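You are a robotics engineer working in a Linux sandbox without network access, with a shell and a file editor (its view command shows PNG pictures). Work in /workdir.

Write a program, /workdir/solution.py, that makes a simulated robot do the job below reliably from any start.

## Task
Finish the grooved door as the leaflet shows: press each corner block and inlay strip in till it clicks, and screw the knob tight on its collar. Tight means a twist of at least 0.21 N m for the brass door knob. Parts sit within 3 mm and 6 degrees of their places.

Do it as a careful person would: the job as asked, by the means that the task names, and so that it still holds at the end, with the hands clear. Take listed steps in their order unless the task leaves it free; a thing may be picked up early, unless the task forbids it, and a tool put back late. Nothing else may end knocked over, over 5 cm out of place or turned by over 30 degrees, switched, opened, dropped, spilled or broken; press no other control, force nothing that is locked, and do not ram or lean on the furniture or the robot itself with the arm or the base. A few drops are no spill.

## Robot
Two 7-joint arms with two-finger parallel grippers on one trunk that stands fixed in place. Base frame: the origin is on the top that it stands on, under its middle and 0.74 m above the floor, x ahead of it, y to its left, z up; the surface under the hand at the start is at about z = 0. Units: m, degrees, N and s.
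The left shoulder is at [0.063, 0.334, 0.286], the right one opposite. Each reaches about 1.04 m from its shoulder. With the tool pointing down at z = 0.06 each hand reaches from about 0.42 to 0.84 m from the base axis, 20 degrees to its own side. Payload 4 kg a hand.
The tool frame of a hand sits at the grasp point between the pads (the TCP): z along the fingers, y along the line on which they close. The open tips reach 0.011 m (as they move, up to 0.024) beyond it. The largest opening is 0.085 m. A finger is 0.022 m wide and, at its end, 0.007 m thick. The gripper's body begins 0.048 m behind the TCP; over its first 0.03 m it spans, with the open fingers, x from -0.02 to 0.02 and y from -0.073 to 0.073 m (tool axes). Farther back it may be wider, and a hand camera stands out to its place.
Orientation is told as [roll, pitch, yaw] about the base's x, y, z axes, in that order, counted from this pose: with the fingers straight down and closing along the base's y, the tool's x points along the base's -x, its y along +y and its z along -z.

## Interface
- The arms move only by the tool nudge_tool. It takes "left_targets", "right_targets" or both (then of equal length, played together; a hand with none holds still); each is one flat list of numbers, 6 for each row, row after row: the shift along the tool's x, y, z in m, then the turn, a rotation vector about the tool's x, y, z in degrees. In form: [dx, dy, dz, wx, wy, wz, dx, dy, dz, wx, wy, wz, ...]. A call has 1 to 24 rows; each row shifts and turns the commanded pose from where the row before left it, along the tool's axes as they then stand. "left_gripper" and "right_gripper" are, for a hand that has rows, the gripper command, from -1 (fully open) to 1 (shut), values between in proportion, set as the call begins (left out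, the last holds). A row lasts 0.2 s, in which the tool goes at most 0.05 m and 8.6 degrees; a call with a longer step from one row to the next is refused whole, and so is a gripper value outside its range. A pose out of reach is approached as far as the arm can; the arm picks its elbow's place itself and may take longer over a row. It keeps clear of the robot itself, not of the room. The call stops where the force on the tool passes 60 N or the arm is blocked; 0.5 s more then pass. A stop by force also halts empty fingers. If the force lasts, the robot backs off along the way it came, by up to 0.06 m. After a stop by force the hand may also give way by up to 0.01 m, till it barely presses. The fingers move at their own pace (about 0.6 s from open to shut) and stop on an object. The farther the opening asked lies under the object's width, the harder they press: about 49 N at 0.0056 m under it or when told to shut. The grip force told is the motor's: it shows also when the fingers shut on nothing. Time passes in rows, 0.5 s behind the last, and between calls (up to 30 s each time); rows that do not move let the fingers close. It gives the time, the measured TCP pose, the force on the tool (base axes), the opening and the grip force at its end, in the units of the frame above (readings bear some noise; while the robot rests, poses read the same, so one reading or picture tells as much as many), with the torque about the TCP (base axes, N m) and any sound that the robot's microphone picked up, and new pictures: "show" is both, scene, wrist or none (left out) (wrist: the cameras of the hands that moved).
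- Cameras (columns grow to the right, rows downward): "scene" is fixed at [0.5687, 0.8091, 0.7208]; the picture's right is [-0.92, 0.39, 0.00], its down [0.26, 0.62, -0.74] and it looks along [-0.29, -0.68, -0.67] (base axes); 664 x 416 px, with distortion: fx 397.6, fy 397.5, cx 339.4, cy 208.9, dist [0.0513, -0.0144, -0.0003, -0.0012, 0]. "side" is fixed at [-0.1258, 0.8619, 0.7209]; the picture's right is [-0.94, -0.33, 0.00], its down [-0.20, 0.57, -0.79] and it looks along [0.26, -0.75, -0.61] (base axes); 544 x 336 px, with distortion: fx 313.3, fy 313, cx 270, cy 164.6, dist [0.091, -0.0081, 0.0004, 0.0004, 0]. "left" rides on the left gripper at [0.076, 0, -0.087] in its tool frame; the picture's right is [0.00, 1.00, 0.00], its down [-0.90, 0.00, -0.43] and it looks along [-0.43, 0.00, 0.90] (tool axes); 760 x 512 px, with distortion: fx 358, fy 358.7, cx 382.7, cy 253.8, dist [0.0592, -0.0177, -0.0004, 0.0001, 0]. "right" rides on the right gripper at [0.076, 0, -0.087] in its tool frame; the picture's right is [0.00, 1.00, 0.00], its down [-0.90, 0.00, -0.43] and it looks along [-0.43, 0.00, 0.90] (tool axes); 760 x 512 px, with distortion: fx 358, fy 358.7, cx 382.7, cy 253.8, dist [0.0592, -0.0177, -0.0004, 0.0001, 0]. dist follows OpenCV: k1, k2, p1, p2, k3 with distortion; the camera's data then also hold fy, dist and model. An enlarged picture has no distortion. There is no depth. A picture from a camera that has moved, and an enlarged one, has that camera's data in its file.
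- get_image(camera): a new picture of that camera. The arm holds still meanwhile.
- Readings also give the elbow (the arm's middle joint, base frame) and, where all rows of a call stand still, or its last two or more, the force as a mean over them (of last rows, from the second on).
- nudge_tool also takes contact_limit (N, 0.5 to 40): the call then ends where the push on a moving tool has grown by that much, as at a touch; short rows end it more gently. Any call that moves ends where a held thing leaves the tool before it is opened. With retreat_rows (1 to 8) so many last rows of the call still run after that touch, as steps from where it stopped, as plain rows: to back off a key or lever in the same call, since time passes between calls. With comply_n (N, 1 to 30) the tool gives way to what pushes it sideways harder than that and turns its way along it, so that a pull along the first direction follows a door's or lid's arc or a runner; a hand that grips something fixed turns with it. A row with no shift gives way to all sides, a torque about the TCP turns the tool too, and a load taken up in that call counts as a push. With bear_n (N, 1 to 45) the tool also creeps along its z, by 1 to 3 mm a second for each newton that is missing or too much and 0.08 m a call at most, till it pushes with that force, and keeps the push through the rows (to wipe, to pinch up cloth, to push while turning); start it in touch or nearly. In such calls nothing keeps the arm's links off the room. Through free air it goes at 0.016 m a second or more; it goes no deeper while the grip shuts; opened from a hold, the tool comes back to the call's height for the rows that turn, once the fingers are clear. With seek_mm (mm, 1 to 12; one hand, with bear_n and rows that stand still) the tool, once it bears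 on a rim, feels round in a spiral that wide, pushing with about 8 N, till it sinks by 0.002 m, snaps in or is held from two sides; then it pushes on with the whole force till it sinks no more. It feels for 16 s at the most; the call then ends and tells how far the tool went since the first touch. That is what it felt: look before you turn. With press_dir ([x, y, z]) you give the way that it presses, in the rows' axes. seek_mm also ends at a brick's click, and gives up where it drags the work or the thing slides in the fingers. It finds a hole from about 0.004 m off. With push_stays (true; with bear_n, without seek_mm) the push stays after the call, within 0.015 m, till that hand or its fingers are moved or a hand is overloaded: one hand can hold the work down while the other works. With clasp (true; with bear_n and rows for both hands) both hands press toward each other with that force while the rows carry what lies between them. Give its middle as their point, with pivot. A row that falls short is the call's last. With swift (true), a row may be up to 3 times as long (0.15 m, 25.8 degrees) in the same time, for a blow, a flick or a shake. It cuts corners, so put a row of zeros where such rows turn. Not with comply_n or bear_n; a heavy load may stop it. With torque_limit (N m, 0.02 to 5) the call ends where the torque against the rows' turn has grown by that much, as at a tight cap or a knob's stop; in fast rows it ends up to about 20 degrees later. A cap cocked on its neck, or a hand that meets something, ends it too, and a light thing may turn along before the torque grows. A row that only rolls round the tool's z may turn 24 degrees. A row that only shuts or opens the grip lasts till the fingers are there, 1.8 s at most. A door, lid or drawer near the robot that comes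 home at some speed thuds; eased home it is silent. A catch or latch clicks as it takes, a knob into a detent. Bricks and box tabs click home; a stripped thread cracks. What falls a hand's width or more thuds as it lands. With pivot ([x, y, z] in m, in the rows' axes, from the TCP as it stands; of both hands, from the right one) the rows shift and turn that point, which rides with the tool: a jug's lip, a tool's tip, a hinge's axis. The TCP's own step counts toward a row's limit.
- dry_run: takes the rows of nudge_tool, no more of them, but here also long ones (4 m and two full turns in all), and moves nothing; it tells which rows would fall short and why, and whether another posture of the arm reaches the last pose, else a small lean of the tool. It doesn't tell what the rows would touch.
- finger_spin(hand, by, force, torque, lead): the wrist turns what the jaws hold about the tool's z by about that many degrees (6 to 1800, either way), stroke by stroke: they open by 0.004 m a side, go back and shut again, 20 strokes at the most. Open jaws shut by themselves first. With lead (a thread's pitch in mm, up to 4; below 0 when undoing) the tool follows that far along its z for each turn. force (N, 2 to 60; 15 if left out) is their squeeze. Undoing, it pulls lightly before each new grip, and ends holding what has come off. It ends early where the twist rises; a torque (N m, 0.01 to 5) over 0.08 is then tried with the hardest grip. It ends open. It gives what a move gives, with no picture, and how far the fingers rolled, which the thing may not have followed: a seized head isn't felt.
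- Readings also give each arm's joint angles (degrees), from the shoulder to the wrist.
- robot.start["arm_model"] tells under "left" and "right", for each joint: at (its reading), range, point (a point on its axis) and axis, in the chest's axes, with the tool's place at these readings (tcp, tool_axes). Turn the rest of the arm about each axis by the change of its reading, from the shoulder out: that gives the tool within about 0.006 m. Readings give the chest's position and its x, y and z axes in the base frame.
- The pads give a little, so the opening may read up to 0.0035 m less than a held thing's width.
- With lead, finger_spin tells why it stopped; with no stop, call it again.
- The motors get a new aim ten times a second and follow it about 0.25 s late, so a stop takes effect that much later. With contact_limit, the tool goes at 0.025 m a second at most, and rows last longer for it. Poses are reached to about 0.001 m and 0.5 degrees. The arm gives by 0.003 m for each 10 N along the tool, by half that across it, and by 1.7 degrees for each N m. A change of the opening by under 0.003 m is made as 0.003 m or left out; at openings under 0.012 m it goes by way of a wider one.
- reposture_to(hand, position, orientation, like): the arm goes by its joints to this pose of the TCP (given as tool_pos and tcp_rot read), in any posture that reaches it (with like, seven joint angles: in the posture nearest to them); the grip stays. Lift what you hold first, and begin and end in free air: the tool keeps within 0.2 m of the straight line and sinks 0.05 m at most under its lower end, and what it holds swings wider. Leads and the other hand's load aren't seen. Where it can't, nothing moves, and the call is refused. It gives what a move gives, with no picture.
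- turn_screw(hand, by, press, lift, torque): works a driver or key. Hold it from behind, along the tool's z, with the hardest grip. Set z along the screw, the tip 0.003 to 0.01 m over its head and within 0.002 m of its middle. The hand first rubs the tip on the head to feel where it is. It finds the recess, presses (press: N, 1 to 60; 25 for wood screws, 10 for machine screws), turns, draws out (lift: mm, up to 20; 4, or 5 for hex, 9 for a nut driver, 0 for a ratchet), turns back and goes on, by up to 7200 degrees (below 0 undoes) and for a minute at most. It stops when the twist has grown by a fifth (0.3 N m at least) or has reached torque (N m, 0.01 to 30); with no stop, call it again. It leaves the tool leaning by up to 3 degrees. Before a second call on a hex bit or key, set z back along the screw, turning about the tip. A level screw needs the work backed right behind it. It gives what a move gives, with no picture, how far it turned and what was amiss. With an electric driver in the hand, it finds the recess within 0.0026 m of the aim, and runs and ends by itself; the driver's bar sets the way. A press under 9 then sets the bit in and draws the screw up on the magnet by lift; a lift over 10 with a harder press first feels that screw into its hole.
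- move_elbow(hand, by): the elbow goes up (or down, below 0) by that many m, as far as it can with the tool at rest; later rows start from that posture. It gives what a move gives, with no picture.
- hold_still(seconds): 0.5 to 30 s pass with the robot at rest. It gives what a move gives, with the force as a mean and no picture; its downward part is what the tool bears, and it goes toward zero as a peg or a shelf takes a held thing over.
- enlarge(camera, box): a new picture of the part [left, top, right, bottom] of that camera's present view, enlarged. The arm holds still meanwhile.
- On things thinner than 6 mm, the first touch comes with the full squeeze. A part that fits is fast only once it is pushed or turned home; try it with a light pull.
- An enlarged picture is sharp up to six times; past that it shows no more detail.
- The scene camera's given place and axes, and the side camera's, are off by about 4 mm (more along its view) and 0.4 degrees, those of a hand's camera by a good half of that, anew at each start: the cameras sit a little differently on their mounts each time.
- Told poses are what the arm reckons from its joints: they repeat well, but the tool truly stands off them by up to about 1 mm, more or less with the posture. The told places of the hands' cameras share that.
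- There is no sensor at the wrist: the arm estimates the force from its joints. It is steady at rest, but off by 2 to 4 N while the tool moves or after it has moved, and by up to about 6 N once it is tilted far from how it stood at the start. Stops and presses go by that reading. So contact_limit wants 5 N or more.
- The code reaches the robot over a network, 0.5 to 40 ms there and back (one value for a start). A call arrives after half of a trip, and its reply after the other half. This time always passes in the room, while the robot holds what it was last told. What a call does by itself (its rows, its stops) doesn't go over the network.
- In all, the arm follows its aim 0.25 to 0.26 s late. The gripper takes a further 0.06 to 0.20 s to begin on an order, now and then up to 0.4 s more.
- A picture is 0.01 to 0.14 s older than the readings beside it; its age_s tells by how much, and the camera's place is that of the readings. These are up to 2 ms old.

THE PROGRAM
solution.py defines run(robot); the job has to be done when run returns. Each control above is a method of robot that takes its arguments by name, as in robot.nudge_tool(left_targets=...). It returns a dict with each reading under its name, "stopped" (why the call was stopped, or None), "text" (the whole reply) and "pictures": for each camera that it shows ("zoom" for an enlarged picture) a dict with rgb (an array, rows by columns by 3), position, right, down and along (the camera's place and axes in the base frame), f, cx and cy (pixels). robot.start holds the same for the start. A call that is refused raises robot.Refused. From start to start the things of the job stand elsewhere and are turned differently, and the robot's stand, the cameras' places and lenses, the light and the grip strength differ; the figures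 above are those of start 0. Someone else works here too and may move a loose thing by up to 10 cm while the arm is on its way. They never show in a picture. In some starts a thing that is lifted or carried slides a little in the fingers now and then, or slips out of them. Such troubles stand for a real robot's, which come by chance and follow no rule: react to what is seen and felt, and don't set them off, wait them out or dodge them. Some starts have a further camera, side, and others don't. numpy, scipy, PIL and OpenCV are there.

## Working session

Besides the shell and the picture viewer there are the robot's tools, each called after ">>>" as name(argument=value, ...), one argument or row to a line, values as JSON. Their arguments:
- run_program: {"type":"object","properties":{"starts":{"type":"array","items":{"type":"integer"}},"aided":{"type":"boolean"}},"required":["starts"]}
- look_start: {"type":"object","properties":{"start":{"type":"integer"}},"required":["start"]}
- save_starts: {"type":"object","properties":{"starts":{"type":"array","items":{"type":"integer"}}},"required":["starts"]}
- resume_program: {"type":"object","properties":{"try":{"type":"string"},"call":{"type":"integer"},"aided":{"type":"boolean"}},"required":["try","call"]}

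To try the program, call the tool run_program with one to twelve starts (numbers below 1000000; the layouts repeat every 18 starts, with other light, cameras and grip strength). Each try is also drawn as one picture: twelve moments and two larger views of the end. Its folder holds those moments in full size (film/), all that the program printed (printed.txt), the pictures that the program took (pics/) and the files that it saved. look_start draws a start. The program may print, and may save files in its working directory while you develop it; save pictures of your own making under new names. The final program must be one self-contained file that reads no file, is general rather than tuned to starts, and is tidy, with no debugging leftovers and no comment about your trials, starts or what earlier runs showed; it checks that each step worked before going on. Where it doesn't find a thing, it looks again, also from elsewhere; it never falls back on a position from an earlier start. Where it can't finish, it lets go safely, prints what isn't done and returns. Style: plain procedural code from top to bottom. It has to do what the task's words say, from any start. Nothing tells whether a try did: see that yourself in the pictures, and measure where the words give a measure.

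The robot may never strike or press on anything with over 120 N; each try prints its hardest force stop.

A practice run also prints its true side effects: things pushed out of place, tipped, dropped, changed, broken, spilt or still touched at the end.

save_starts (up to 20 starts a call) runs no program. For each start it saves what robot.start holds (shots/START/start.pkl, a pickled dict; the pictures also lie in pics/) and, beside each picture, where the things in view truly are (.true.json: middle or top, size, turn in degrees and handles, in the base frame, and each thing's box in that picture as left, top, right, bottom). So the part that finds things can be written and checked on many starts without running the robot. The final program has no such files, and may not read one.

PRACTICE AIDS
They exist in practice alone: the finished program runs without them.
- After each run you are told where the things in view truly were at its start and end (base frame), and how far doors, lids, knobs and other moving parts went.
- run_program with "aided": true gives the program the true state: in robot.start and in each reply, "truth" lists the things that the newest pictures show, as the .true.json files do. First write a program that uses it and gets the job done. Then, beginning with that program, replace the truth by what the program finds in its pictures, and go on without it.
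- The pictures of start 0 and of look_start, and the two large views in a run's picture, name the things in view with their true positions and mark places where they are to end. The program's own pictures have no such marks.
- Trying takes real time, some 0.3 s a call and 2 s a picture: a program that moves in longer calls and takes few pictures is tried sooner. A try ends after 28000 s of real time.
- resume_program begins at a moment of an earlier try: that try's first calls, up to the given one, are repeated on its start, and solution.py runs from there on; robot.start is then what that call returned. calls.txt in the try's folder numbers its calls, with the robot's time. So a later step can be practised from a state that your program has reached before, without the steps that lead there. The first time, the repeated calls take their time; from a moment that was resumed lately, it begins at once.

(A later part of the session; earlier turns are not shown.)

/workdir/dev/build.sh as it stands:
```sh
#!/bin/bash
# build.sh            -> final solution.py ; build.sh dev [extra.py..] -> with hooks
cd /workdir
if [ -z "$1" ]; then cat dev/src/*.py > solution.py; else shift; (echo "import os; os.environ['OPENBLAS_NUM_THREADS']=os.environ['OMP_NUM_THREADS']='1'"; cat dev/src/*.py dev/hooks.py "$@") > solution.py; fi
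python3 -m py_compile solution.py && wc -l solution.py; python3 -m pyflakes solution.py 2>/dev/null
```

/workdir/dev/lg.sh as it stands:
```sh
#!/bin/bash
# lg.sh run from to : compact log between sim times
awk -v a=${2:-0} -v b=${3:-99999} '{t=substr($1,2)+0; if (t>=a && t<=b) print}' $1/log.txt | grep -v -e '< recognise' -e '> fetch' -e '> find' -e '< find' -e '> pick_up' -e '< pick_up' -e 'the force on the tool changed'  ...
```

```bash
cd /workdir; cat dev/src/70_seating.py dev/src/80_knob.py dev/src/90_run.py dev/hooks.py; dev/build.sh dev
```

```text
# ---------------------------------------------------------------- putting parts in their seats

# How far above its seat a part first meets the door, its neighbours or the stud, and how far above it it comes to rest.
MEETS = {"block": TENON, "collar": STUD_TOP - DOOR_TOP, "knob": 0.010, **{kind: 0.010 for kind in STRIP_LENGTH}}
RESTS_AT = {"block": 0.0012, "collar": 0.0, "knob": 0.0064, **{kind: 0.0018 for kind in STRIP_LENGTH}}


def see_door(view, held=()):
    """The door's pose as a close view of it and its blocks shows it; the pose known so far if the view shows too little."""
    heads = [place(seat, SHAPES[kind].pieces[0]) for kind, seat in SEATS[:S.done] if kind == "block"]
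    others = solids_of(part for part in seated_parts() if part.kind != "block")
    result = fit(make_shape(*heads, lines=DOOR_LINES, spacing=0.003, most=30), S.door, [view],
                 [0.003, 0.003, 0.002, 0.4, 0.4, 0.7], [0.002, 0.001, 0.0005, 0.00025], None, others + list(held))
    if result.share < 0.5 or result.count < 20:
        return S.door
    S.door = shift(*result.pose[:2, 3]) @ turn(Z, heading(result.pose[:3, 0]))
    return result.pose


def aim(hand, seat):
    """Measures the held part and the door with the same camera; gives the tool pose in which the part would be seated."""
    load = S.load[hand]
    view = measure_grip(hand)
    if view.focal[0] > 1.1 * S.lens[hand].focal[0]:
        view = look(hand)
    return see_door(view, moved(view.tool @ load.grip, SHAPES[load.kind].solids)) @ seat @ inv(load.grip)


def down_for(hand):
    return (-tool_pose(hand)[2, :3]).tolist()


def insert(hand, seat):
    """Lines the held part up over its seat, lowers it in until it rests, and lets it go."""
    kind = S.load[hand].kind
    above = shift(0, 0, MEETS[kind] + 0.004)

    def is_in():
        return S.snaps or tool_pose(hand)[2, 3] - goal[2, 3] < RESTS_AT[kind] + 0.0018

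    for _ in range(2):
        goal = aim(hand, seat)
        for _ in range(3):
            move_exactly(hand, above @ goal, 0.0004, 0.25)
            last, goal = goal, aim(hand, seat)
            change = step_between(last, goal)
            if norm(change[:3]) < 0.0008 and norm(change[3:]) < 1.5:
                break
        move_exactly(hand, above @ goal, 0.0004, 0.25)
        feel_towards(hand, shift(0, 0, RESTS_AT[kind] - 0.003) @ goal, 0.002, 12)
        if not is_in():
            nudge(hand, [np.zeros(6)] * 3, bear_n=10, seek_mm=3, press_dir=down_for(hand))
            check_load(hand)
        if is_in():
            let_go(hand)
            rise(hand, 0.03)
            return
        rise(hand, MEETS[kind] + 0.03)
    raise Trouble("the %s did not go into its seat" % kind)


def missed_seat(kind, seat):
    """Notes that a part has to be fetched again from near its seat, and gives the trouble to raise."""
    S.placed, S.lost_at = False, (S.door @ seat)[:3, 3]
    return Trouble("the %s is not in its seat" % kind)


def see_on_stud(hand, kind, seat):
    """Where the collar or the knob sits on the stud, and how high above its seat."""
    shape = SHAPES[kind]
    door = see_door(look(hand), moved(S.door @ seat, shape.solids))
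    guesses = [door @ seat @ shift(0, 0, height) for height in np.linspace(0, RESTS_AT[kind], 3)]
    result = best_fit(shape, guesses, [look(hand, place(guesses[1], shape.corners))], [0.0007, 0.0007, 0.003, 1, 1, 0],
                      [0.001, 0.0005, 0.00025], door, moved(door, [DOOR_SLAB]))
    if result.share < 0.45:
        raise missed_seat(kind, seat)
    return result.pose[:3, 3], step_between(door @ seat, result.pose)[2]


def check_collar(seat):
    hand = look_at((S.door @ seat)[:3, 3], 0.19, np.arange(0, 360, 45))
    if see_on_stud(hand, "collar", seat)[1] > 0.004:
        raise missed_seat("collar", seat)


def plan_press(point):
    """A posture for pressing down on a point with the tips of shut fingers."""
    choices = []
    for tilt in (0, 15, -15, 30, -30):
        for hand, yaw in product(HANDS, range(0, 360, 30)):
            tool = tips_at(point, heading(-tool_pose(hand)[:3, 0]) + yaw, tilt)
            posture = best_posture(hand, [shift(0, 0, 0.025) @ tool, tool])
            if posture:
                posture.cost += abs(tilt) / 15 + reach_cost(hand, point) + is_parked(hand)
                choices.append(posture)
        if choices and cheapest(choices).cost < 2:
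            break
    if not choices:
        raise Trouble("no way to press on the seat")
    return cheapest(choices)


def press(point):
    """Feels for a part's top at a point and presses there, harder and harder, until it clicks.

    Tells how far above the point the finger tips ended.
    """
    plan = plan_press(point)
    hand, flush = plan.hand, plan.poses[1]
    go_alone(plan)
    set_opening(hand, 0)
    feel_towards(hand, shift(0, 0, -0.0035) @ flush)
    if -0.002 < tool_pose(hand)[2, 3] - flush[2, 3] < 0.004:
        for force in (25, 35, 45):
            if not S.snaps:
                nudge(hand, [np.zeros(6)] * 5, bear_n=force, press_dir=down_for(hand))
        if not S.snaps:
            nudge(hand, [np.r_[down_for(hand), 0, 0, 0] * 0.001] * 4)
    height = tool_pose(hand)[2, 3] - flush[2, 3]
    rise(hand, 0.05)
    return height


def press_home(kind, seat):
    """Presses a part that lies in its seat until it clicks and sits flush."""
    reach, heights = 0.35 * STRIP_LENGTH.get(kind, 0), []
    for along in (0, reach, -reach):
        heights.append(press(place(S.door @ seat, [along, 0, HEAD_TOP])))
        if S.snaps and abs(heights[-1]) < 0.0015:
            return
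        if not S.snaps and not -0.002 < heights[-1] < 0.004:
            break
    if not S.snaps and np.abs(heights).max() > 0.0006:
        raise missed_seat(kind, seat)


# ---------------------------------------------------------------- the knob

THREAD_PITCH = 0.001
TIGHT = 0.33  # N m at the wrist: well over the 0.21 asked for, and under what the fingers can pass on
KNOB_GRIP = SimpleNamespace(kind="knob", width=0.030)


def plan_stroke(knob):
    """The posture from which a hand can turn the knob far in one stroke, with its tool as upright as can be."""
    for tilt, sweep in ((0, 180), (0, 120), (15, 120), (15, 90), (22, 120), (22, 90), (30, 90), (30, 60)):
        choices = []
        for hand, yaw, side in product(HANDS, range(0, 360, 15), {tilt, -tilt}):
            grip = turn(Z, yaw) @ shift(0, 0, 0.021) @ DOWN @ turn(Y, side) @ shift(0, 0, 0.006 - tip_depth(KNOB_GRIP.width))
            poses = [knob @ turn(Z, -angle) @ grip for angle in (0, -8, *range(15, sweep + 1, 15))]
            posture = best_posture(hand, [shift(0, 0, HOVER) @ poses[0]] + poses)
            if posture:
                posture.grip, posture.sweep = grip, sweep
                posture.cost += reach_cost(hand, knob[:3, 3])
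                choices.append(posture)
        if choices:
            return cheapest(choices)
    raise Trouble("no way to turn the knob")


def turn_knob(plan, knob):
    """Turns the knob round the stud, stroke by stroke, until it withstands the twist in two slow tries running."""
    hand, angle, stops = plan.hand, 0.0, 0

    def poses(first, last, step, lead=0.0):
        angles = np.linspace(first, last, 1 + int(np.ceil(abs(last - first) / step)))[1:]
        return [knob @ shift(0, 0, lead * (first - each) / 360) @ turn(Z, -each) @ plan.grip for each in angles]

    for _ in range(25 + 2400 // plan.sweep):
        close_on(hand, KNOB_GRIP)
        last, step = (angle + 24, 1.5) if stops else (plan.sweep, 8)
        stopped = nudge(hand, rows_through(hand, poses(angle, last, step, THREAD_PITCH)), torque_limit=TIGHT)
        stops = stops + 1 if stopped else 0
        let_go(hand, 0.006)
        if stops == 3:
            return
        angle = (60 - heading((inv(knob) @ tool_pose(hand) @ inv(plan.grip))[:3, 0])) % 360 - 60
        if angle > plan.sweep - 24:
            move_through(hand, poses(angle, -6, 8) + poses(-6, 0, 8))
            angle = 0.0
    raise Trouble("the knob did not get tight")


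def screw_tight(seat):
    """Screws the knob that sits on the stud down, and checks that it lies on its collar."""
    plan = plan_stroke(S.door @ seat)
    hand = plan.hand
    set_opening(hand, KNOB_GRIP.width + 0.016)
    go_alone(plan)
    middle, _ = see_on_stud(hand, "knob", seat)
    knob = shift(*(middle - (S.door @ seat)[:3, 3])[:2]) @ S.door @ seat
    move_exactly(hand, shift(0, 0, 0.028) @ knob @ plan.grip)
    if feel_towards(hand, knob @ plan.grip) > 0.0025:
        raise Trouble("the fingers met something on the way to the knob")
    try:
        turn_knob(plan, knob)
    finally:
        if S.load[hand]:
            let_go(hand, 0.006)
    rise(hand, HOVER)
    if see_on_stud(hand, "knob", seat)[1] > 0.002:
        raise Trouble("the knob is not down on its collar")


# ---------------------------------------------------------------- the job

def holder():
    return next((hand for hand in HANDS if S.load[hand]), None)


def take_hold(kind, seat):
    """Picks a part of the kind up, or at least pushes one to where it can be picked up."""
    part = find(kind, (S.door @ seat)[:3, 3])
    plan = plan_grasp(part, seat)
    part.failures += 1
    if plan:
        pick_up(part, plan)
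    else:
        shove(part, seat)


def fetch(kind, seat):
    """Gets a part of the kind into a hand that can seat it; gives the posture for doing so."""
    for _ in range(12):
        hand = holder()
        if not hand:
            take_hold(kind, seat)
        elif S.load[hand].mishaps >= 2:
            set_down(hand)
        else:
            measure_grip(hand)
            seating = plan_seating(hand, S.load[hand], seat)
            if seating:
                return seating
            handover = kind in STRIP_LENGTH and plan_handover(hand, seat)
            if handover:
                hand_over(handover)
            else:
                set_down(hand)
    raise Trouble("the %s could not be gripped for its seat" % kind)


def fit_part(kind, seat):
    """Takes the next part to its seat, unless it has got there already, and makes it fast."""
    if holder() or not S.placed:
        S.placed = False
        seating = fetch(kind, seat)
        go_alone(seating)
        S.placed = True
        insert(seating.hand, seating.seat)
    if kind == "knob":
        screw_tight(seat)
    elif kind == "collar":
        check_collar(seat)
    else:
        press_home(kind, seat)


def persist(tries, step, *arguments):
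    """Tries a step until it works, backing off after each mishap; tells whether it did."""
    for _ in range(tries):
        try:
            step(*arguments)
            return True
        except Trouble as trouble:
            print("Mishap: %s." % trouble)
            back_off()
    return False


def get_ready(start):
    """Learns where the cameras sit and where the door and everything round it lie."""
    for hand in HANDS:
        calibrate_camera(hand)
    locate_door(start)
    S.leaflet = moved(S.door, [LEAFLET_ZONE])
    S.parking = {hand: find_parking(hand) for hand in HANDS}
    survey()


def clear_hands():
    if holder():
        set_down(holder())
    for hand in sorted(HANDS, key=is_parked):
        park(hand)


def run(robot):
    start = robot.start
    S.robot, S.reading, S.random = robot, start, np.random.default_rng(1)
    S.arms = {hand: read_arm(start, hand) for hand in HANDS}
    S.mount, S.load = dict.fromkeys(HANDS, CAMERA_MOUNT), dict.fromkeys(HANDS)
    S.lens = {hand: make_view(start["pictures"][hand], hand) for hand in HANDS}
    S.leaflet, S.boards, S.loose, S.ruled_out, S.done, S.snaps = [], [], [], [], 0, 0
    if persist(2, get_ready, start):
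        for kind, seat in SEATS:
            S.snaps, S.placed, S.lost_at = 0, False, None
            if not persist(12, fit_part, kind, seat):
                break
            S.done += 1
        persist(3, clear_hands)
    if S.done < len(SEATS):
        print("Not done: %s." % ", ".join(kind for kind, _ in SEATS[S.done:]))
    else:
        print("The door is finished.")


# ================= dev hooks (never in the final file) =================
import pickle, time, traceback, functools, sys
cv2.setNumThreads(1)
np.set_printoptions(precision=4, suppress=True, linewidth=200)
MM = np.array([1e3, 1e3, 1e3, 1, 1, 1])
DBG = SimpleNamespace(n=0, truth={}, tag='', calls=0, depth=0, stack=[])
CALLF = open('calls.pkl', 'wb'); LOGF = open('log.txt', 'a')
def log(*a): print('[%.0f #%d]' % (S.reading['t'], DBG.calls) + ' ' * DBG.depth, *a, file=LOGF, flush=True)
def notes(r=None):
    r = r or S.reading
    return [l[:200] for l in r['text'].split('\n') if not l.startswith(('t:', 'left_', 'right_', 'chest', 'stops so')) and 'joints allow' not in l]
def st(h, tag=''):
    r = S.reading; log(tag, r[h+'_tool_pos'], r[h+'_tcp_rot'], 'F', r[h+'_force'], 'T', r[h+'_ft_torque'], 'w', r[h+'_grip_width'])
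def state():
    keep = {k: getattr(S, k, None) for k in ('door', 'mount', 'leaflet', 'boards', 'done', 'ruled_out', 'load', 'arms', 'parking', 'snaps')}
    keep['loose'] = [SimpleNamespace(**{a: b for a, b in vars(p).items() if a != 'view'}) for p in getattr(S, 'loose', [])]
    return keep
_make_view = make_view
def make_view(picture, hand=None):
    v = _make_view(picture, hand)
    DBG.n += 1; v.n = DBG.n
    d = dict(picture); d['rgb'] = cv2.imencode('.png', np.asarray(picture['rgb'])[..., ::-1])[1]
    pickle.dump(dict(picture=d, hand=hand, reading={k: x for k, x in S.reading.items() if k != 'pictures'}, S=state(), tag='/'.join(DBG.stack), truth=DBG.truth, call=DBG.calls), open('v%03d.pkl' % DBG.n, 'wb'))
    return v
class Spy:
    def __init__(s, robot): s.r = robot; s.start = robot.start; s.Refused = robot.Refused
    def __getattr__(s, name):
        def call(**k):
            out = getattr(s.r, name)(**k)
            DBG.calls += 1
            pickle.dump((name, k, {a: b for a, b in out.items() if a not in ('pictures', 'truth')}), CALLF); CALLF.flush()
            if 'truth' in out and out.get('pictures'): DBG.truth = out['truth']
            if name not in ('get_image', 'enlarge', 'dry_run'):
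                n = notes(out)
                if n: print('[%.0f #%d]   ! %s: %s' % (out['t'], DBG.calls, name, n), file=LOGF, flush=True)
            return out
        return call
def brief(x):
    if isinstance(x, np.ndarray) and x.shape == (4, 4): return 'P(%s|%s)' % (np.round(x[:3, 3] * 1e3, 1), np.round(Rotation.from_matrix(x[:3, :3]).as_euler('xyz', degrees=True), 1))
    if isinstance(x, np.ndarray): return str((x * MM).round(2) if x.shape == (6,) else x.round(4))
    if isinstance(x, float): return '%.4f' % x
    if isinstance(x, SimpleNamespace):
        if hasattr(x, 'rgb'): return 'v%d' % x.n
        return '{' + ' '.join('%s=%s' % (k, brief(v.round() if k == 'joints' else v)) for k, v in vars(x).items() if k in ('hand', 'kind', 'pose', 'joints', 'cost', 'gap', 'load', 'grip', 'opening', 'share', 'count', 'giving', 'taking', 'merit', 'sweep')) + '}'
    if isinstance(x, (list, tuple)): return '[%d]' % len(x)
    return str(x)
def trace(name, args=True, enter=False, after=None):
    f = globals()[name]
    @functools.wraps(f)
    def g(*a, **k):
        t0 = time.process_time()
        if enter: log('>', name, *(brief(x) for x in a if args))
        DBG.stack.append(name); DBG.depth += enter
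        try: r = f(*a, **k)
        except Trouble as e:
            DBG.stack.pop(); DBG.depth -= enter
            if not hasattr(e, 'told'): e.told = 1; log('X', name, 'TROUBLE', e)
            raise
        DBG.stack.pop(); DBG.depth -= enter
        cpu = time.process_time() - t0
        if not enter or r is not None or after: log('<', name, *(brief(x) for x in a if args and not enter), '->', brief(r), after(r, *a) if after else '', '(cpu %.1f)' % cpu if cpu > 1 else '')
        return r
    globals()[name] = g
_fit = fit
def fit(*a, **k):
    r = _fit(*a, **k); DBG.fit = r; return r
_best_fit = best_fit
def best_fit(*a):
    r = _best_fit(*a); DBG.fit = r; return r
lastfit = lambda *a: 'share %.2f n %d v%d' % (DBG.fit.share, DBG.fit.count, DBG.n)
def tool_state(r, hand, *a):
    x = S.reading; return '%s F%s w%s' % (brief(tool_pose(hand)), x[hand + '_force'], x[hand + '_grip_width'])
for n in ('fit_part', 'pick_up', 'hand_over', 'set_down', 'insert', 'press_home', 'screw_tight', 'back_off', 'search_near', 'shove'):
    if n in globals(): trace(n, enter=True, args=n in ('fit_part', 'search_near'))
trace('survey', enter=True, after=lambda r: '%s boards %d ' % (brief(S.door), len(S.boards)) + ' '.join('%s%s' % (p.kind, middle_of(p)[:2].round(3)) for p in S.loose))
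trace('examine', args=False, after=lambda r, p: brief(p) + ' v%d' % DBG.n)
trace('recognise', args=False)
for n in ('plan_grasp', 'plan_handover', 'find_door', 'plan_stroke'): trace(n, args=False)
trace('take_posture')
trace('calibrate_camera', after=lambda r, h: brief(step_between(CAMERA_MOUNT, S.mount[h])))
trace('see_load', args=False, after=lambda r, h, o, v: 'grip change %s %s' % (brief(step_between(tool_pose(o) @ S.load[o].grip, r)), lastfit()))
trace('see_door', args=False, after=lastfit); trace('see_on_stud', args=False, after=lambda r, *a: '%s %.1f %s' % (r[0], r[1] * 1e3, lastfit()))
trace('aim', args=False, after=lambda r, h, s: 'to go ' + brief(step_between(tool_pose(h), r)))
for n in ('feel_towards', 'close_on'): trace(n, args=False, after=tool_state)
trace('press', args=False)
_nudge = nudge
def nudge(hand, rows, **o):
    r = _nudge(hand, rows, **o)
    if 'bear_n' in o or 'torque_limit' in o: log('nudge', {a: b for a, b in o.items() if a != 'press_dir'}, tool_state(r, hand), 'T', S.reading[hand + '_ft_torque'])
    return r
_run = run
def run(robot):
    try: _run(Spy(robot))
    finally: log('END seated', S.done, 'cpu %.0f' % time.process_time())
1936 solution.py
```

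>>> run_program(
  starts=[41,45,43,38,57,40],
  aided=true,
)

```text
start 41: the program ran to its end; ended at 768 s after 560 calls; force stops 0; side effects: none; picture: runs/012_start41/film.png
truly, at the start (base frame, m): knob collar middle [0.255, -0.317, 0.004], turned -134.0 degrees; corner block middle [0.387, -0.266, 0.008], turned 41.0 degrees; corner block middle [0.317, -0.233, 0.008], turned -51.0 degrees; corner block middle [0.488, -0.034, 0.008], turned -82.0 degrees; corner block middle [0.476, 0.027, 0.008], turned -69.0 degrees; long inlay strip middle [0.377, 0.604, 0.006], turned -12.0 degrees; long inlay strip middle [0.306, 0.441, 0.014], turned 4.0 degrees; short inlay strip middle [0.089, -0.157, 0.006], turned 119.0 degrees; short inlay strip middle [0.103, -0.015, 0.006], turned -15.0 degrees; brass inlay strip middle [0.303, 0.486, 0.014], turned 4.0 degrees; brass door knob middle [0.449, -0.342, 0.015], turned 124.0 degrees; leaflet middle [0.622, 0.153, 0.133], turned -90.0 degrees; grooved laminate door middle [0.33, 0.15, 0.018], turned -90.0 degrees; short strip board middle [0.348, -0.143, 0.006], turned -90.0 degrees
truly, at the end (base frame, m): knob collar middle [0.33, -0.009, 0.022], turned -45.0 degrees; corner block middle [0.262, 0.27, 0.02], turned 90.0 degrees; corner block middle [0.398, 0.27, 0.02], turned -90.0 degrees; corner block middle [0.262, 0.03, 0.02], turned -90.0 degrees; corner block middle [0.398, 0.03, 0.02], turned -90.0 degrees; long inlay strip middle [0.262, 0.15, 0.02], turned 90.0 degrees; long inlay strip middle [0.398, 0.15, 0.02], turned -90.0 degrees; short inlay strip middle [0.33, 0.03, 0.02], turned -90.0 degrees; short inlay strip middle [0.33, 0.27, 0.02], turned 90.0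 degrees; brass inlay strip middle [0.33, 0.15, 0.02], turned -90.0 degrees; brass door knob middle [0.33, -0.01, 0.041], turned -149.0 degrees; long strip board middle [0.306, 0.441, 0.006], turned -86.0 degrees; short strip board middle [0.348, -0.143, 0.006], turned -90.0 degrees
The door is finished.

start 45: the program ran to its end; ended at 892 s after 609 calls; force stops 0; side effects: none; picture: runs/012_start45/film.png
truly, at the start (base frame, m): knob collar middle [0.145, -0.038, 0.004], turned -152.0 degrees; corner block middle [0.147, -0.123, 0.008], turned 52.0 degrees; corner block middle [0.333, -0.239, 0.008], turned 169.0 degrees; corner block middle [0.465, -0.245, 0.008], turned 40.0 degrees; corner block middle [0.505, -0.156, 0.008], turned -76.0 degrees; long inlay strip middle [0.484, 0.14, 0.006], turned -97.0 degrees; long inlay strip middle [0.36, 0.444, 0.014], turned 1.0 degrees; short inlay strip middle [0.063, -0.201, 0.006], turned -33.0 degrees; short inlay strip middle [0.094, 0.068, 0.006], turned -146.0 degrees; brass inlay strip middle [0.228, 0.611, 0.006], turned -41.0 degrees; brass door knob middle [0.374, -0.291, 0.015], turned 170.0 degrees; leaflet middle [0.619, 0.14, 0.133], turned -90.0 degrees; grooved laminate door middle [0.33, 0.15, 0.018], turned -90.0 degrees; short strip board middle [0.348, -0.142, 0.006], turned -90.0 degrees; long strip board middle [0.36, 0.444, 0.006], turned -89.0 degrees
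truly, at the end (base frame, m): knob collar middle [0.332, -0.01, 0.022], turned 118.0 degrees; corner block middle [0.397, 0.27, 0.02], turned -180.0 degrees; corner block middle [0.261, 0.269, 0.02], turned -90.0 degrees; corner block middle [0.263, 0.029, 0.02], turned 90.0 degrees; corner block middle [0.399, 0.03, 0.02], turned -90.0 degrees; long inlay strip middle [0.398, 0.15, 0.02], turned 90.0 degrees; long inlay strip middle [0.262, 0.149, 0.02], turned -90.0 degrees; short inlay strip middle [0.329, 0.27, 0.02], turned 90.0 degrees; short inlay strip middle [0.331, 0.03, 0.02], turned -90.0 degrees; brass inlay strip middle [0.33, 0.15, 0.02], turned -90.0 degrees; brass door knob middle [0.331, -0.01, 0.041], turned -167.0 degrees; short strip board middle [0.348, -0.142, 0.006], turned -90.0 degrees; long strip board middle [0.361, 0.444, 0.006], turned -89.0 degrees
Mishap: the block is no longer where it was.
The door is finished.

start 43: the program ran to its end; ended at 3570 s after 1758 calls; force stops 0; side effects: none; picture: runs/012_start43/film.png
truly, at the start (base frame, m): knob collar middle [0.199, -0.642, 0.004], turned 135.0 degrees; corner block middle [0.073, -0.577, 0.008], turned 151.0 degrees; corner block middle [0.292, -0.651, 0.008], turned 112.0 degrees; corner block middle [0.366, -0.711, 0.008], turned 26.0 degrees; corner block middle [0.358, -0.653, 0.008], turned -115.0 degrees; long inlay strip middle [0.294, 0.163, 0.006], turned -9.0 degrees; long inlay strip middle [0.242, 0.041, 0.014], turned 1.0 degrees; short inlay strip middle [0.031, -0.675, 0.006], turned 98.0 degrees; short inlay strip middle [0.034, -0.216, 0.006], turned -16.0 degrees; brass inlay strip middle [0.241, 0.086, 0.014], turned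 1.0 degrees; brass door knob middle [0.039, -0.506, 0.015], turned -124.0 degrees; long strip board middle [0.242, 0.041, 0.006], turned -89.0 degrees; leaflet middle [0.499, -0.253, 0.133], turned -93.0 degrees; grooved laminate door middle [0.23, -0.25, 0.018], turned -90.0 degrees; short strip board middle [0.248, -0.542, 0.006], turned -90.0 degrees
truly, at the end (base frame, m): knob collar middle [0.231, -0.41, 0.022], turned 122.0 degrees; corner block middle [0.163, -0.37, 0.02], turned -180.0 degrees; corner block middle [0.299, -0.37, 0.02], turned -180.0 degrees; corner block middle [0.298, -0.13, 0.02], turned -180.0 degrees; corner block middle [0.162, -0.13, 0.02], turned -90.0 degrees; long inlay strip middle [0.162, -0.25, 0.02], turned 90.0 degrees; long inlay strip middle [0.298, -0.25, 0.02], turned -90.0 degrees; short inlay strip middle [0.23, -0.13, 0.02], turned -90.0 degrees; short inlay strip middle [0.231, -0.37, 0.02], turned 90.0 degrees; brass inlay strip middle [0.23, -0.25, 0.02], turned -90.0 degrees; brass door knob middle [0.231, -0.41, 0.041], turned -79.0 degrees; short strip board middle [0.248, -0.542, 0.006], turned -90.0 degrees; grooved laminate door middle [0.23, -0.25, 0.018], turned -90.0 degrees
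Mishap: the block is no longer where it was.
Mishap: the right hand was stopped: stopped in row 2 (right hand): the held thing left the tool; the commanded pose is now the measured one.
Mishap: no clear way for the left arm.
Mishap: the right hand was stopped: stopped in row 5 (right hand): the held thing left the tool; the commanded pose is now the measured one.
Mishap: no collar was found.
Mishap: no collar was found.
Mishap: the collar is no longer where it was.
Mishap: no collar was found.
The door is finished.

start 38: the program ran to its end; ended at 1903 s after 1598 calls; force stops 2, the hardest at 67 N; side effects: none; picture: runs/012_start38/film.png
truly, at the start (base frame, m): knob collar middle [0.515, -0.217, 0.004], turned -17.0 degrees; corner block middle [0.504, -0.271, 0.008], turned 34.0 degrees; corner block middle [0.596, -0.192, 0.008], turned -8.0 degrees; corner block middle [0.212, -0.315, 0.008], turned -56.0 degrees; corner block middle [0.313, -0.275, 0.008], turned 55.0 degrees; long inlay strip middle [0.292, 0.392, 0.014], turned 6.0 degrees; long inlay strip middle [0.287, 0.437, 0.014], turned 6.0 degrees; short inlay strip middle [0.085, -0.184, 0.006], turned 90.0 degrees; short inlay strip middle [0.394, -0.314, 0.006], turned 29.0 degrees; brass inlay strip middle [0.311, 0.59, 0.006], turned -26.0 degrees; brass door knob middle [0.284, -0.375, 0.015], turned -144.0 degrees; grooved laminate door middle [0.33, 0.15, 0.018], turned -90.0 degrees; leaflet middle [0.615, 0.052, 0.133], turned -92.0 degrees; short strip board middle [0.348, -0.142, 0.006], turned -90.0 degrees
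truly, at the end (base frame, m): 
Mishap: the right hand was stopped: stopped in row 1 (right hand): the force on the tool passed its limit at 67 N (the readings are from after the stop); the commanded pose is now the measured one.
Mishap: the block is no longer where it was.
Mishap: the right hand was stopped: stopped in row 1 (right hand): the force on the tool passed its limit at 66 N (the readings are from after the stop); the commanded pose is now the measured one.
Mishap: the block could not be gripped for its seat.
Mishap: the block could not be gripped for its seat.
Mishap: the block could not be gripped for its seat.
Mishap: the block could not be gripped for its seat.
Mishap: the block could not be gripped for its seat.
Mishap: the block could not be gripped for its seat.
Mishap: the block could not be gripped for its seat.
Mishap: the block could not be gripped for its seat.
Mishap: the block could not be gripped for its seat.
Mishap: the block could not be gripped for its seat.
Mishap: the block could not be gripped for its seat.
Mishap: the block could not be gripped for its seat.
Not done: block, long strip, long strip, short strip, short strip, brass strip, collar, knob.

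start 57: the program ran to its end; ended at 1003 s after 676 calls; force stops 0; side effects: none; picture: runs/012_start57/film.png
truly, at the start (base frame, m): knob collar middle [0.119, -0.21, 0.004], turned -115.0 degrees; corner block middle [0.467, -0.398, 0.008], turned 4.0 degrees; corner block middle [0.443, 0.037, 0.008], turned 38.0 degrees; corner block middle [0.345, -0.388, 0.008], turned -42.0 degrees; corner block middle [0.289, -0.418, 0.008], turned -49.0 degrees; long inlay strip middle [0.132, 0.215, 0.006], turned 1.0 degrees; long inlay strip middle [0.263, 0.299, 0.014], turned 1.0 degrees; short inlay strip middle [0.213, -0.493, 0.006], turned 82.0 degrees; short inlay strip middle [0.574, -0.229, 0.006], turned 101.0 degrees; brass inlay strip middle [0.32, 0.447, 0.006], turned -38.0 degrees; brass door knob middle [0.506, -0.318, 0.015], turned 22.0 degrees; leaflet middle [0.578, 0.046, 0.133], turned -90.0 degrees; short strip board middle [0.298, -0.292, 0.006], turned -90.0 degrees; grooved laminate door middle [0.28, 0.0, 0.018], turned -90.0 degrees
truly, at the end (base frame, m): knob collar middle [0.281, -0.161, 0.022], turned -114.0 degrees; corner block middle [0.348, 0.12, 0.02], turned 90.0 degrees; corner block middle [0.348, -0.12, 0.02], turned 0.0 degrees; corner block middle [0.212, -0.12, 0.02], turned 0.0 degrees; corner block middle [0.212, 0.12, 0.02], turned 90.0 degrees; long inlay strip middle [0.212, 0.0, 0.02], turned 90.0 degrees; long inlay strip middle [0.348, 0.0, 0.02], turned -90.0 degrees; short inlay strip middle [0.28, -0.12, 0.02], turned 90.0 degrees; short inlay strip middle [0.28, 0.12, 0.02], turned 90.0 degrees; brass inlay strip middle [0.28, 0.0, 0.02], turned 90.0 degrees; brass door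 knob middle [0.281, -0.16, 0.041], turned 6.0 degrees; short strip board middle [0.298, -0.292, 0.006], turned -90.0 degrees; long strip board middle [0.263, 0.299, 0.006], turned -89.0 degrees
Mishap: the right hand was stopped: stopped in row 6 (right hand): the held thing left the tool; the commanded pose is now the measured one.
Mishap: the fingers met something on the way to the long strip.
Mishap: the fingers met something on the way to the long strip.
Mishap: no clear way for the left arm.
The door is finished.

start 40: the program ran to its end; ended at 643 s after 422 calls; force stops 0; side effects: none; picture: runs/012_start40/film.png
truly, at the start (base frame, m): knob collar middle [0.63, -0.236, 0.004], turned 33.0 degrees; corner block middle [0.165, -0.353, 0.008], turned -85.0 degrees; corner block middle [0.534, -0.294, 0.008], turned 0.0 degrees; corner block middle [0.159, -0.289, 0.008], turned -57.0 degrees; corner block middle [0.617, -0.21, 0.009], turned 32.0 degrees; long inlay strip middle [0.298, 0.274, 0.006], turned 180.0 degrees; long inlay strip middle [0.33, 0.355, 0.014], turned 0.0 degrees; short inlay strip middle [0.366, -0.17, 0.008], turned -90.0 degrees; short inlay strip middle [0.291, -0.387, 0.006], turned 61.0 degrees; brass inlay strip middle [0.292, 0.508, 0.006], turned -164.0 degrees; brass door knob middle [0.461, -0.413, 0.015], turned 161.0 degrees; leaflet middle [0.59, 0.091, 0.133], turned -97.0 degrees; grooved laminate door middle [0.33, 0.05, 0.018], turned -90.0 degrees; long strip board middle [0.33, 0.355, 0.006], turned -90.0 degrees; short strip board middle [0.348, -0.242, 0.006], turned -90.0 degrees
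truly, at the end (base frame, m): knob collar middle [0.63, -0.236, 0.004], turned 33.0 degrees; corner block middle [0.262, 0.17, 0.02], turned 89.0 degrees; corner block middle [0.398, 0.17, 0.02], turned 90.0 degrees; corner block middle [0.262, -0.07, 0.02], turned -90.0 degrees; corner block middle [0.398, -0.07, 0.02], turned 0.0 degrees; long inlay strip middle [0.398, 0.05, 0.02], turned 90.0 degrees; long inlay strip middle [0.262, 0.05, 0.02], turned -90.0 degrees; short inlay strip middle [0.33, -0.07, 0.02], turned 90.0 degrees; short inlay strip middle [0.372, -0.306, 0.006], turned 93.0 degrees; brass inlay strip middle [0.292, 0.508, 0.006], turned -164.0 degrees; brass door knob middle [0.461, -0.413, 0.015], turned 161.0 degrees; short strip board middle [0.348, -0.242, 0.006], turned -90.0 degrees; long strip board middle [0.33, 0.355, 0.006], turned -90.0 degrees
Mishap: the right hand was stopped: stopped in row 7 (right hand): the held thing left the tool; the commanded pose is now the measured one.
Mishap: the short strip can be neither gripped nor pushed.
Mishap: the short strip can be neither gripped nor pushed.
Mishap: the short strip can be neither gripped nor pushed.
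Mishap: the short strip can be neither gripped nor pushed.
Mishap: the short strip can be neither gripped nor pushed.
Mishap: the short strip can be neither gripped nor pushed.
Mishap: the short strip can be neither gripped nor pushed.
Mishap: the short strip can be neither gripped nor pushed.
Mishap: the short strip can be neither gripped nor pushed.
Mishap: the short strip can be neither gripped nor pushed.
Mishap: the short strip can be neither gripped nor pushed.
Not done: short strip, brass strip, collar, knob.
```

```bash
cd /workdir
W=200 dev/lg.sh runs/012_start38 0 400 | head -120
```

```text
[0 #1] < calibrate_camera left -> None [-3.19 -0.12 -0.88 0. 0. 0. ] 
[0 #2] < calibrate_camera right -> None [ 0.2 2.25 -1.81 0. -0. -0. ] 
[0 #2] > survey
[5 #3] < take_posture right [-99.7877 -27.6416 -60.8727 103.9742 -32.4192 79.5903 -87.7911] -> None 
[8 #4] < take_posture right [-47.4762 -13.5123 -29.6137 117.1956 -10.4155 68.8547 -43.6846] -> None 
[11 #5] < take_posture right [ -0.2067 7.1653 0. 120.8923 0. 51.9425 0.2067] -> None 
[24 #11] < take_posture left [ 17.6639 -25.2694 12.6 124.4599 7.3053 73.7519 30.1032] -> None 
[28 #12] < take_posture left [ 9.7277 -16.1388 6.3 119.9199 -2.0895 77.7039 81.6064] -> None 
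[31 #13] < take_posture left [ 1.7916 -7.0082 0. 115.3798 -11.4842 81.6558 133.1096] -> None 
[37 #17] < take_posture left [-45.4075 13.7256 22.8667 101.1648 -12.8667 75.1762 95.5408] -> None 
[40 #18] < take_posture left [-52.8149 10.4512 11.4333 111.0297 -6.4333 63.5524 47.8816] -> None 
[43 #19] < take_posture left [-60.2224 7.1768 0. 120.8945 0. 51.9286 0.2224] -> None 
[50 #22] < take_posture right [ 30.0803 -8.0257 -21.35 111.7863 1.5668 69.9254 -58.213 ] -> None 
[53 #23] < take_posture right [ 5.5606 -23.6515 -15. 125.2727 -5.1664 62.7507 -3.5259] -> None 
[56 #26] < survey -> None P([330.8 150.7 -0. ]|[-0. 0. 0.]) boards 2 knob[ 0.282 -0.375] collar[ 0.514 -0.219] block[ 0.504 -0.271] block[ 0.212 -0.313] block[ 0.312 -0.275] block[ 0.596 -0.193] brass
[56 #26] > fit_part block P([ 68. -120. 12.]|[0. 0. 0.])
[67 #28] < examine -> True {block P([ 595.2 -191.7 -0. ]|[ 0.1 -0.2 81.3]) } v16 
[67 #28] < plan_grasp -> {hand=right joints=[ 14. 46. 0. 81. -0. 53. -23.] cost=2.0641 gap=0.0291 load={block grip=P([ 0. -0. 31.6]|[180. 0. -90.])} opening=0.0380} 
[73 #32] ! nudge_tool: ['stopped in row 1 (right hand): the force on the tool passed its limit at 67 N (the readings are from after the stop)
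[73 #32] X pick_up TROUBLE the right hand was stopped: stopped in row 1 (right hand): the force on the tool passed its limit at 67 N (the readings are from after the stop)
[73 #32] > back_off
[75 #33] > fit_part block P([ 68. -120. 12.]|[0. 0. 0.])
[78 #34] < take_posture right [ 25.8558 31.9064 23.8748 103.6811 -22.3152 43.8245 -40.2352] -> None 
[81 #35] < take_posture right [ 12.778 13.4087 0. 135.7384 0. 30.8528 -97.778 ] -> None 
[81 #36] < examine -> True {block P([ 312.2 -275.5 0. ]|[ 0. -0.1 55. ]) } v17 (cpu 1.1)
[81 #36] < plan_grasp -> {hand=right joints=[ 35. 28. 15. 126. 2. 39. -147.] cost=2.5029 gap=0.0614 load={block grip=P([-2.6 -0. 34.3]|[180. 15. 180.])} opening=0.0380} 
[86 #39] X pick_up TROUBLE the block is no longer where it was
[86 #39] > back_off
[87 #40] > fit_part block P([ 68. -120. 12.]|[0. 0. 0.])
[89 #42] < examine -> True {block P([ 504. -271.9 -0. ]|[-0. 0.1 34. ]) } v19 
[89 #42] < plan_grasp -> {hand=right joints=[ 7. 36. 0. 104. 0. 40. -64.] cost=1.6459 gap=0.0615 load={block grip=P([-0. 0. 31.6]|[180. 0. -90.])} opening=0.0380} 
[97 #50] < feel_towards -> 0.0012 P([ 504. -270.6 30.3]|[179.9 0.2 -55.8]) F[0.0, 0.2, -0.6] w0.0379 
[99 #52] < close_on -> None P([ 504.1 -270.6 30.5]|[179.9 0.2 -55.8]) F[0.2, 0.3, 0.0] w0.024 
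[101 #55] < see_load -> P([ 504.9 -271.5 58.1]|[-0.2 -0.1 33.8]) grip change [ 0.18 -0.19 0.22 -0.15 -0.26 -0.12] share 0.90 n 104 v21 
[104 #56] > insert
[104 #57] < see_load -> P([398.7 30.9 85.4]|[0. 0. 0.2]) grip change [ 0.01 -0.01 -0.01 -0.06 -0.03 0.01] share 0.89 n 104 v22 
[104 #58] < see_door -> P([330.7 150.2 -0.8]|[-0.2 -0.2 -0.4]) share 0.85 n 202 v23 
[104 #58] < aim -> P([397.8 30.5 42.2]|[-180. 0.3 -90. ]) to go [ 1.62 0.75 73.58 0.22 0.2 0.59] 
[108 #63] < see_load -> P([397.3 29.5 21.6]|[-0.3 -0.3 -0.7]) grip change [ 0.01 -0.19 0.15 -0.21 -0.01 0.01] share 0.89 n 104 v24 
[108 #64] < see_door -> P([330.4 150.4 0.1]|[-0. -0.2 -0.4]) share 0.85 n 127 v25 
[108 #64] < aim -> P([397.5 30.7 42.6]|[180. 0.7 -90. ]) to go [-0.2 -0.25 9.2 -0.1 -0.27 -0.3 ] 
[113 #69] < feel_towards -> 0.0031 P([398. 30.7 43.9]|[-179.9 0.4 -89.8]) F[-1.6, -1.6, 5.5] w0.024 
[116 #71] > press_home
[120 #74] < feel_towards -> 0.0044 P([397.5 30.5 53.1]|[180. -0.2 -89.8]) F[-1.0, 0.0, -0.3] w0.0 
[122 #75] ! nudge_tool: ['heard: snap']
[122 #75] nudge {'bear_n': 25} P([397.7 30.7 51.9]|[179.7 -0.1 -89.8]) F[-6.3, -8.0, 25.2] w0.0 T [0.1, 0.23, 0.06]
[124 #77] > fit_part block P([ -68. -120. 12.]|[0. 0. 0.])
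[126 #79] < examine -> True {block P([ 211.8 -315.2 0.1]|[-0.2 0. 33.9]) } v26 
[126 #79] < plan_grasp -> {hand=left joints=[ 77. 60. 0. 49. 0. 70. -111.] cost=2.8670 gap=0.0340 load={block grip=P([ 0. 0. 31.6]|[180. 0. 0.])} opening=0.0380} 
[150 #89] < feel_towards -> 0.0008 P([ 211.2 -314.6 30. ]|[-179.9 0.4 33.8]) F[0.7, -1.1, -0.1] w0.0377 
[152 #91] < close_on -> None P([ 211.2 -314.7 30.3]|[-179.9 0.4 33.8]) F[0.6, -0.8, 0.9] w0.024 
[154 #94] < see_load -> P([ 212. -313.8 55.7]|[ 0.1 0.4 33.6]) grip change [ 0.25 0.36 0.63 -0.19 0.16 -0.52] share 0.90 n 104 v28 
[157 #95] > insert
[157 #96] < see_load -> P([260.5 30.4 86.9]|[-0.4 0.1 -0.2]) grip change [-0.01 -0.01 -0.01 -0.06 0.02 -0.01] share 0.91 n 104 v29 
[157 #97] < see_door -> P([329.1 150.2 0.1]|[0.1 0.1 0. ]) share 0.78 n 210 v30 
[157 #97] < aim -> P([260.4 30. 42.5]|[-179.7 0.1 0.2]) to go [ 0.79 0.25 74.89 0.45 -0.03 -0.17] 
[160 #102] < see_load -> P([261.3 30.9 22.4]|[ 0.2 -0.1 -0.2]) grip change [ 0.1 -0.01 -0.1 -0.03 -0.43 0.03] share 0.93 n 104 v31 
[160 #103] < see_door -> P([329.5 150.9 0.2]|[ 0.2 0.1 -0. ]) share 0.88 n 137 v32 
[160 #103] < aim -> P([260.8 30.6 42.5]|[-179.6 0.6 0.1]) to go [ 0.34 0.18 10.51 0.03 -0.19 -0.22] 
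[166 #108] < feel_towards -> 0.0030 P([260.8 30.7 43.7]|[-179.6 0.4 0.4]) F[0.9, 0.2, 1.9] w0.024 
[168 #110] > press_home
[172 #113] < feel_towards -> 0.0043 P([261.1 30.4 53. ]|[180. -0.1 -0.1]) F[-0.3, -1.8, 1.9] w0.0 
[173 #114] ! nudge_tool: ['heard: snap']
[173 #114] nudge {'bear_n': 25} P([260.8 30.5 51.6]|[179.8 -0.2 -0.2]) F[-3.3, 2.3, 24.7] w0.0 T [0.13, 0.09, 0.09]
[176 #116] > fit_part block P([ 68. 120. 12.]|[0. 0. 0.])
[183 #119] < examine -> True {block P([ 597. -200.6 2.5]|[36.9 0.2 17.2]) } v33 
[183 #119] < plan_grasp -> {hand=right joints=[ -1. 51. 0. 75. -23. 63. -59.] cost=3.5567 gap=0.0555 load={block grip=P([-2.6 -0. 34.3]|[-165. 0. -90.])} opening=0.0380} 
[187 #122] ! nudge_tool: ['stopped in row 1 (right hand): the force on the tool passed its limit at 66 N (the readings are from after the stop)
[187 #122] X pick_up TROUBLE the right hand was stopped: stopped in row 1 (right hand): the force on the tool passed its limit at 66 N (the readings are from after the stop)
[187 #122] > back_off
[188 #123] > fit_part block P([ 68. 120. 12.]|[0. 0. 0.])
[191 #125] < examine -> False {block P([ 312.2 -275.5 0. ]|[ 0. -0.1 55. ]) } v34 (cpu 1.2)
[191 #125] > search_near [ 0.3122 -0.2755 0.008 ]
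[201 #132] < examine -> True {block P([ 236.2 -236.5 2.4]|[ 37.3 0.1 -151.9]) } v37 
[201 #132] < plan_grasp -> {hand=right joints=[ 99. 40. 30. 134. 13. 37. -145.] cost=2.9091 gap=0.0427 load={block grip=P([ 0. 0. 31.6]|[180. 0. 90.])} opening=0.0380} 
[206 #134] < take_posture right [ 99.4537 40.2664 30. 134.0333 12.5406 37.1415 -144.8832] -> None 
[210 #139] < feel_towards -> 0.0013 P([ 227.2 -220.4 26.4]|[-179.7 -37.4 -62. ]) F[-0.3, -0.1, 1.4] w0.0377 
[212 #141] < close_on -> None P([ 227.3 -219.3 26.8]|[-179.4 -36.9 -62.2]) F[-0.1, -0.8, 0.0] w0.024 
[214 #144] < see_load -> P([ 236.7 -236.3 60. ]|[ 37.2 0.1 -152.2]) grip change [ 0.38 1.19 -0.26 0.41 -0.09 -0.26] share 0.89 n 104 v39 
[219 #145] > insert
[219 #146] < see_load -> P([398.7 270.5 87.2]|[ -0. -0.2 179.7]) grip change [ 0.01 -0.02 0.07 -0.18 -0.07 -0.02] share 0.90 n 104 v40 
[219 #147] < see_door -> P([328.7 150.4 0.5]|[-0.2 -0. -0.4]) share 0.78 n 199 v41 
[219 #147] < aim -> P([397.4 271. 42.6]|[-179.6 -0.3 -90.1]) to go [ 0.38 1.59 75.24 0.18 0.27 0.08] 
[222 #152] < see_load -> P([397.5 269.5 22.5]|[ 0.8 -0.2 179.8]) grip change [ 0.01 0.2 0.13 0.29 -0.04 -0.01] share 0.89 n 104 v42 
[222 #153] < see_door -> P([328.6 150.4 0.3]|[-0.2 -0.1 -0.3]) share 0.76 n 131 v43 
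[222 #153] < aim -> P([397.2 271.1 42.4]|[-179.5 0.1 -90. ]) to go [-0.32 0.37 10.47 0.29 -0.57 0.15] 
[227 #158] < feel_towards -> 0.0032 P([397.6 271.1 43.8]|[-179.7 0. -90. ]) F[-0.4, -2.9, 3.6] w0.024 
[230 #160] > press_home
[234 #163] < feel_towards -> 0.0043 P([396.3 269.9 52.9]|[-179.8 0. -89.8]) F[0.3, -1.7, 0.6] w0.0 
[235 #164] nudge {'bear_n': 25} P([396.6 270.1 52.6]|[-179.7 0. -89.8]) F[-5.3, -12.2, 24.8] w0.0 T [0.1, 0.24, 0.0]
[237 #165] nudge {'bear_n': 35} P([396.7 270.3 52.4]|[-179.7 0. -89.8]) F[-8.1, -16.9, 35.7] w0.0 T [-0.08, 0.3, -0.01]
[238 #166] ! nudge_tool: ['heard: snap']
[238 #166] nudge {'bear_n': 45} P([396.7 270.2 51.7]|[-179.7 0. -89.9]) F[-11.4, -19.8, 45.1] w0.0 T [-0.43, 0.26, -0.07]
[241 #168] > fit_part block P([-68. 120. 12.]|[0. 0. 0.])
[249 #171] < examine -> False {block P([ 597. -200.6 2.5]|[36.9 0.2 17.2]) } v44 (cpu 1.8)
[249 #171] > search_near [ 0.5985 -0.2052 0.0089]
[260 #178] < examine -> True {block P([ 613.1 -234.2 16. ]|[-179.8 -0.3 26.3]) } v47 
[260 #178] < plan_grasp -> {hand=right joints=[ 27. 52. 45. 133. -130. 65. 145.] cost=14.5396 gap=0.0283 load={block grip=P([ 4.1 0. 18.6]|[ -0. -45. 0.])} opening=0.0380} 
[265 #180] < take_posture right [ 21.749 45.8031 29.0047 88.0586 -41.8527 61.7278 -50.9016] -> None 
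[268 #181] < take_posture right [ 19.998 46.2063 32.7094 98.1171 -63.3054 62.5556 -1.8033] -> None 
[271 #182] < take_posture right [ 18.2469 46.6094 36.4142 108.1757 -84.7581 63.3833 47.2951] -> None 
[274 #183] < take_posture right [ 16.4959 47.0125 40.1189 118.2342 -106.2108 64.2111 96.3934] -> None 
[278 #184] < take_posture right [ 14.7449 47.4156 43.8236 128.2928 -127.6636 65.0389 145.4918] -> None 
[280 #185] < take_posture right [ 27.2531 52.4066 45. 133.1358 -129.8814 64.8944 144.7119] -> None 
[284 #190] < feel_towards -> 0.0007 P([ 599.3 -241.4 26.2]|[-179.6 -45. 26. ]) F[0.4, -1.1, -0.9] w0.0379 
[286 #192] < close_on -> None P([ 599.3 -241.6 26.1]|[-179.6 -45. 26. ]) F[-0.3, -1.1, -0.9] w0.024 
[289 #195] < see_load -> P([ 613.2 -233.3 73.3]|[-179.7 -0.3 26.8]) grip change [ 0.14 0.63 -0.78 0.11 0.09 -0.26] share 0.74 n 97 v49 
[289 #195] > set_down
[294 #196] < take_posture right [ 26.6666 21.595 40.3456 135.9367 -96.3818 50.9788 136.2864] -> None 
[296 #197] < take_posture right [ 30.1246 35.5774 12.6728 119.3936 -59.3727 56.9773 142.7624] -> None 
[299 #198] < take_posture right [ 33.5826 49.5599 -15. 102.8505 -22.3637 62.9757 149.2384] -> None 
[302 #200] < feel_towards -> 0.0004 P([179. -8.6 26. ]|[-179.9 -44.9 179.1]) F[-0.7, -0.6, 3.4] w0.024 
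[306 #204] < examine -> True {block P([162.4 -8.6 16. ]|[-179.6 -0. 179.3]) } v50 
[306 #204] < plan_grasp -> {hand=right joints=[ 22. 56. -30. 97. -8. 63. 137.] cost=12.9638 gap=0.0286 load={block grip=P([ 4.1 0. 18.6]|[ -0. -45. 0.])} opening=0.0380} 
[314 #211] < feel_towards -> 0.0007 P([178.5 -8.3 25.3]|[-179.4 -45.1 179.3]) F[-0.1, -1.0, -2.2] w0.0389 
[316 #213] < close_on -> None P([178.6 -8.2 25.4]|[-179.4 -45.4 178.9]) F[-1.4, 0.0, -1.9] w0.024 
[318 #216] < see_load -> P([162. -8.5 73.2]|[-179.5 -0.2 179.5]) grip change [ 0.24 0.04 -0.66 -0.09 -0.22 -0.28] share 0.78 n 97 v52 
[318 #216] > set_down
[324 #219] < feel_towards -> 0.0008 P([178.9 -8.8 25.7]|[-179.9 -45.2 179.8]) F[-0.6, 0.9, -0.7] w0.024 
[328 #223] < examine -> True {block P([162.1 -9.5 16. ]|[-179.7 -0. 179.8]) } v53 
```

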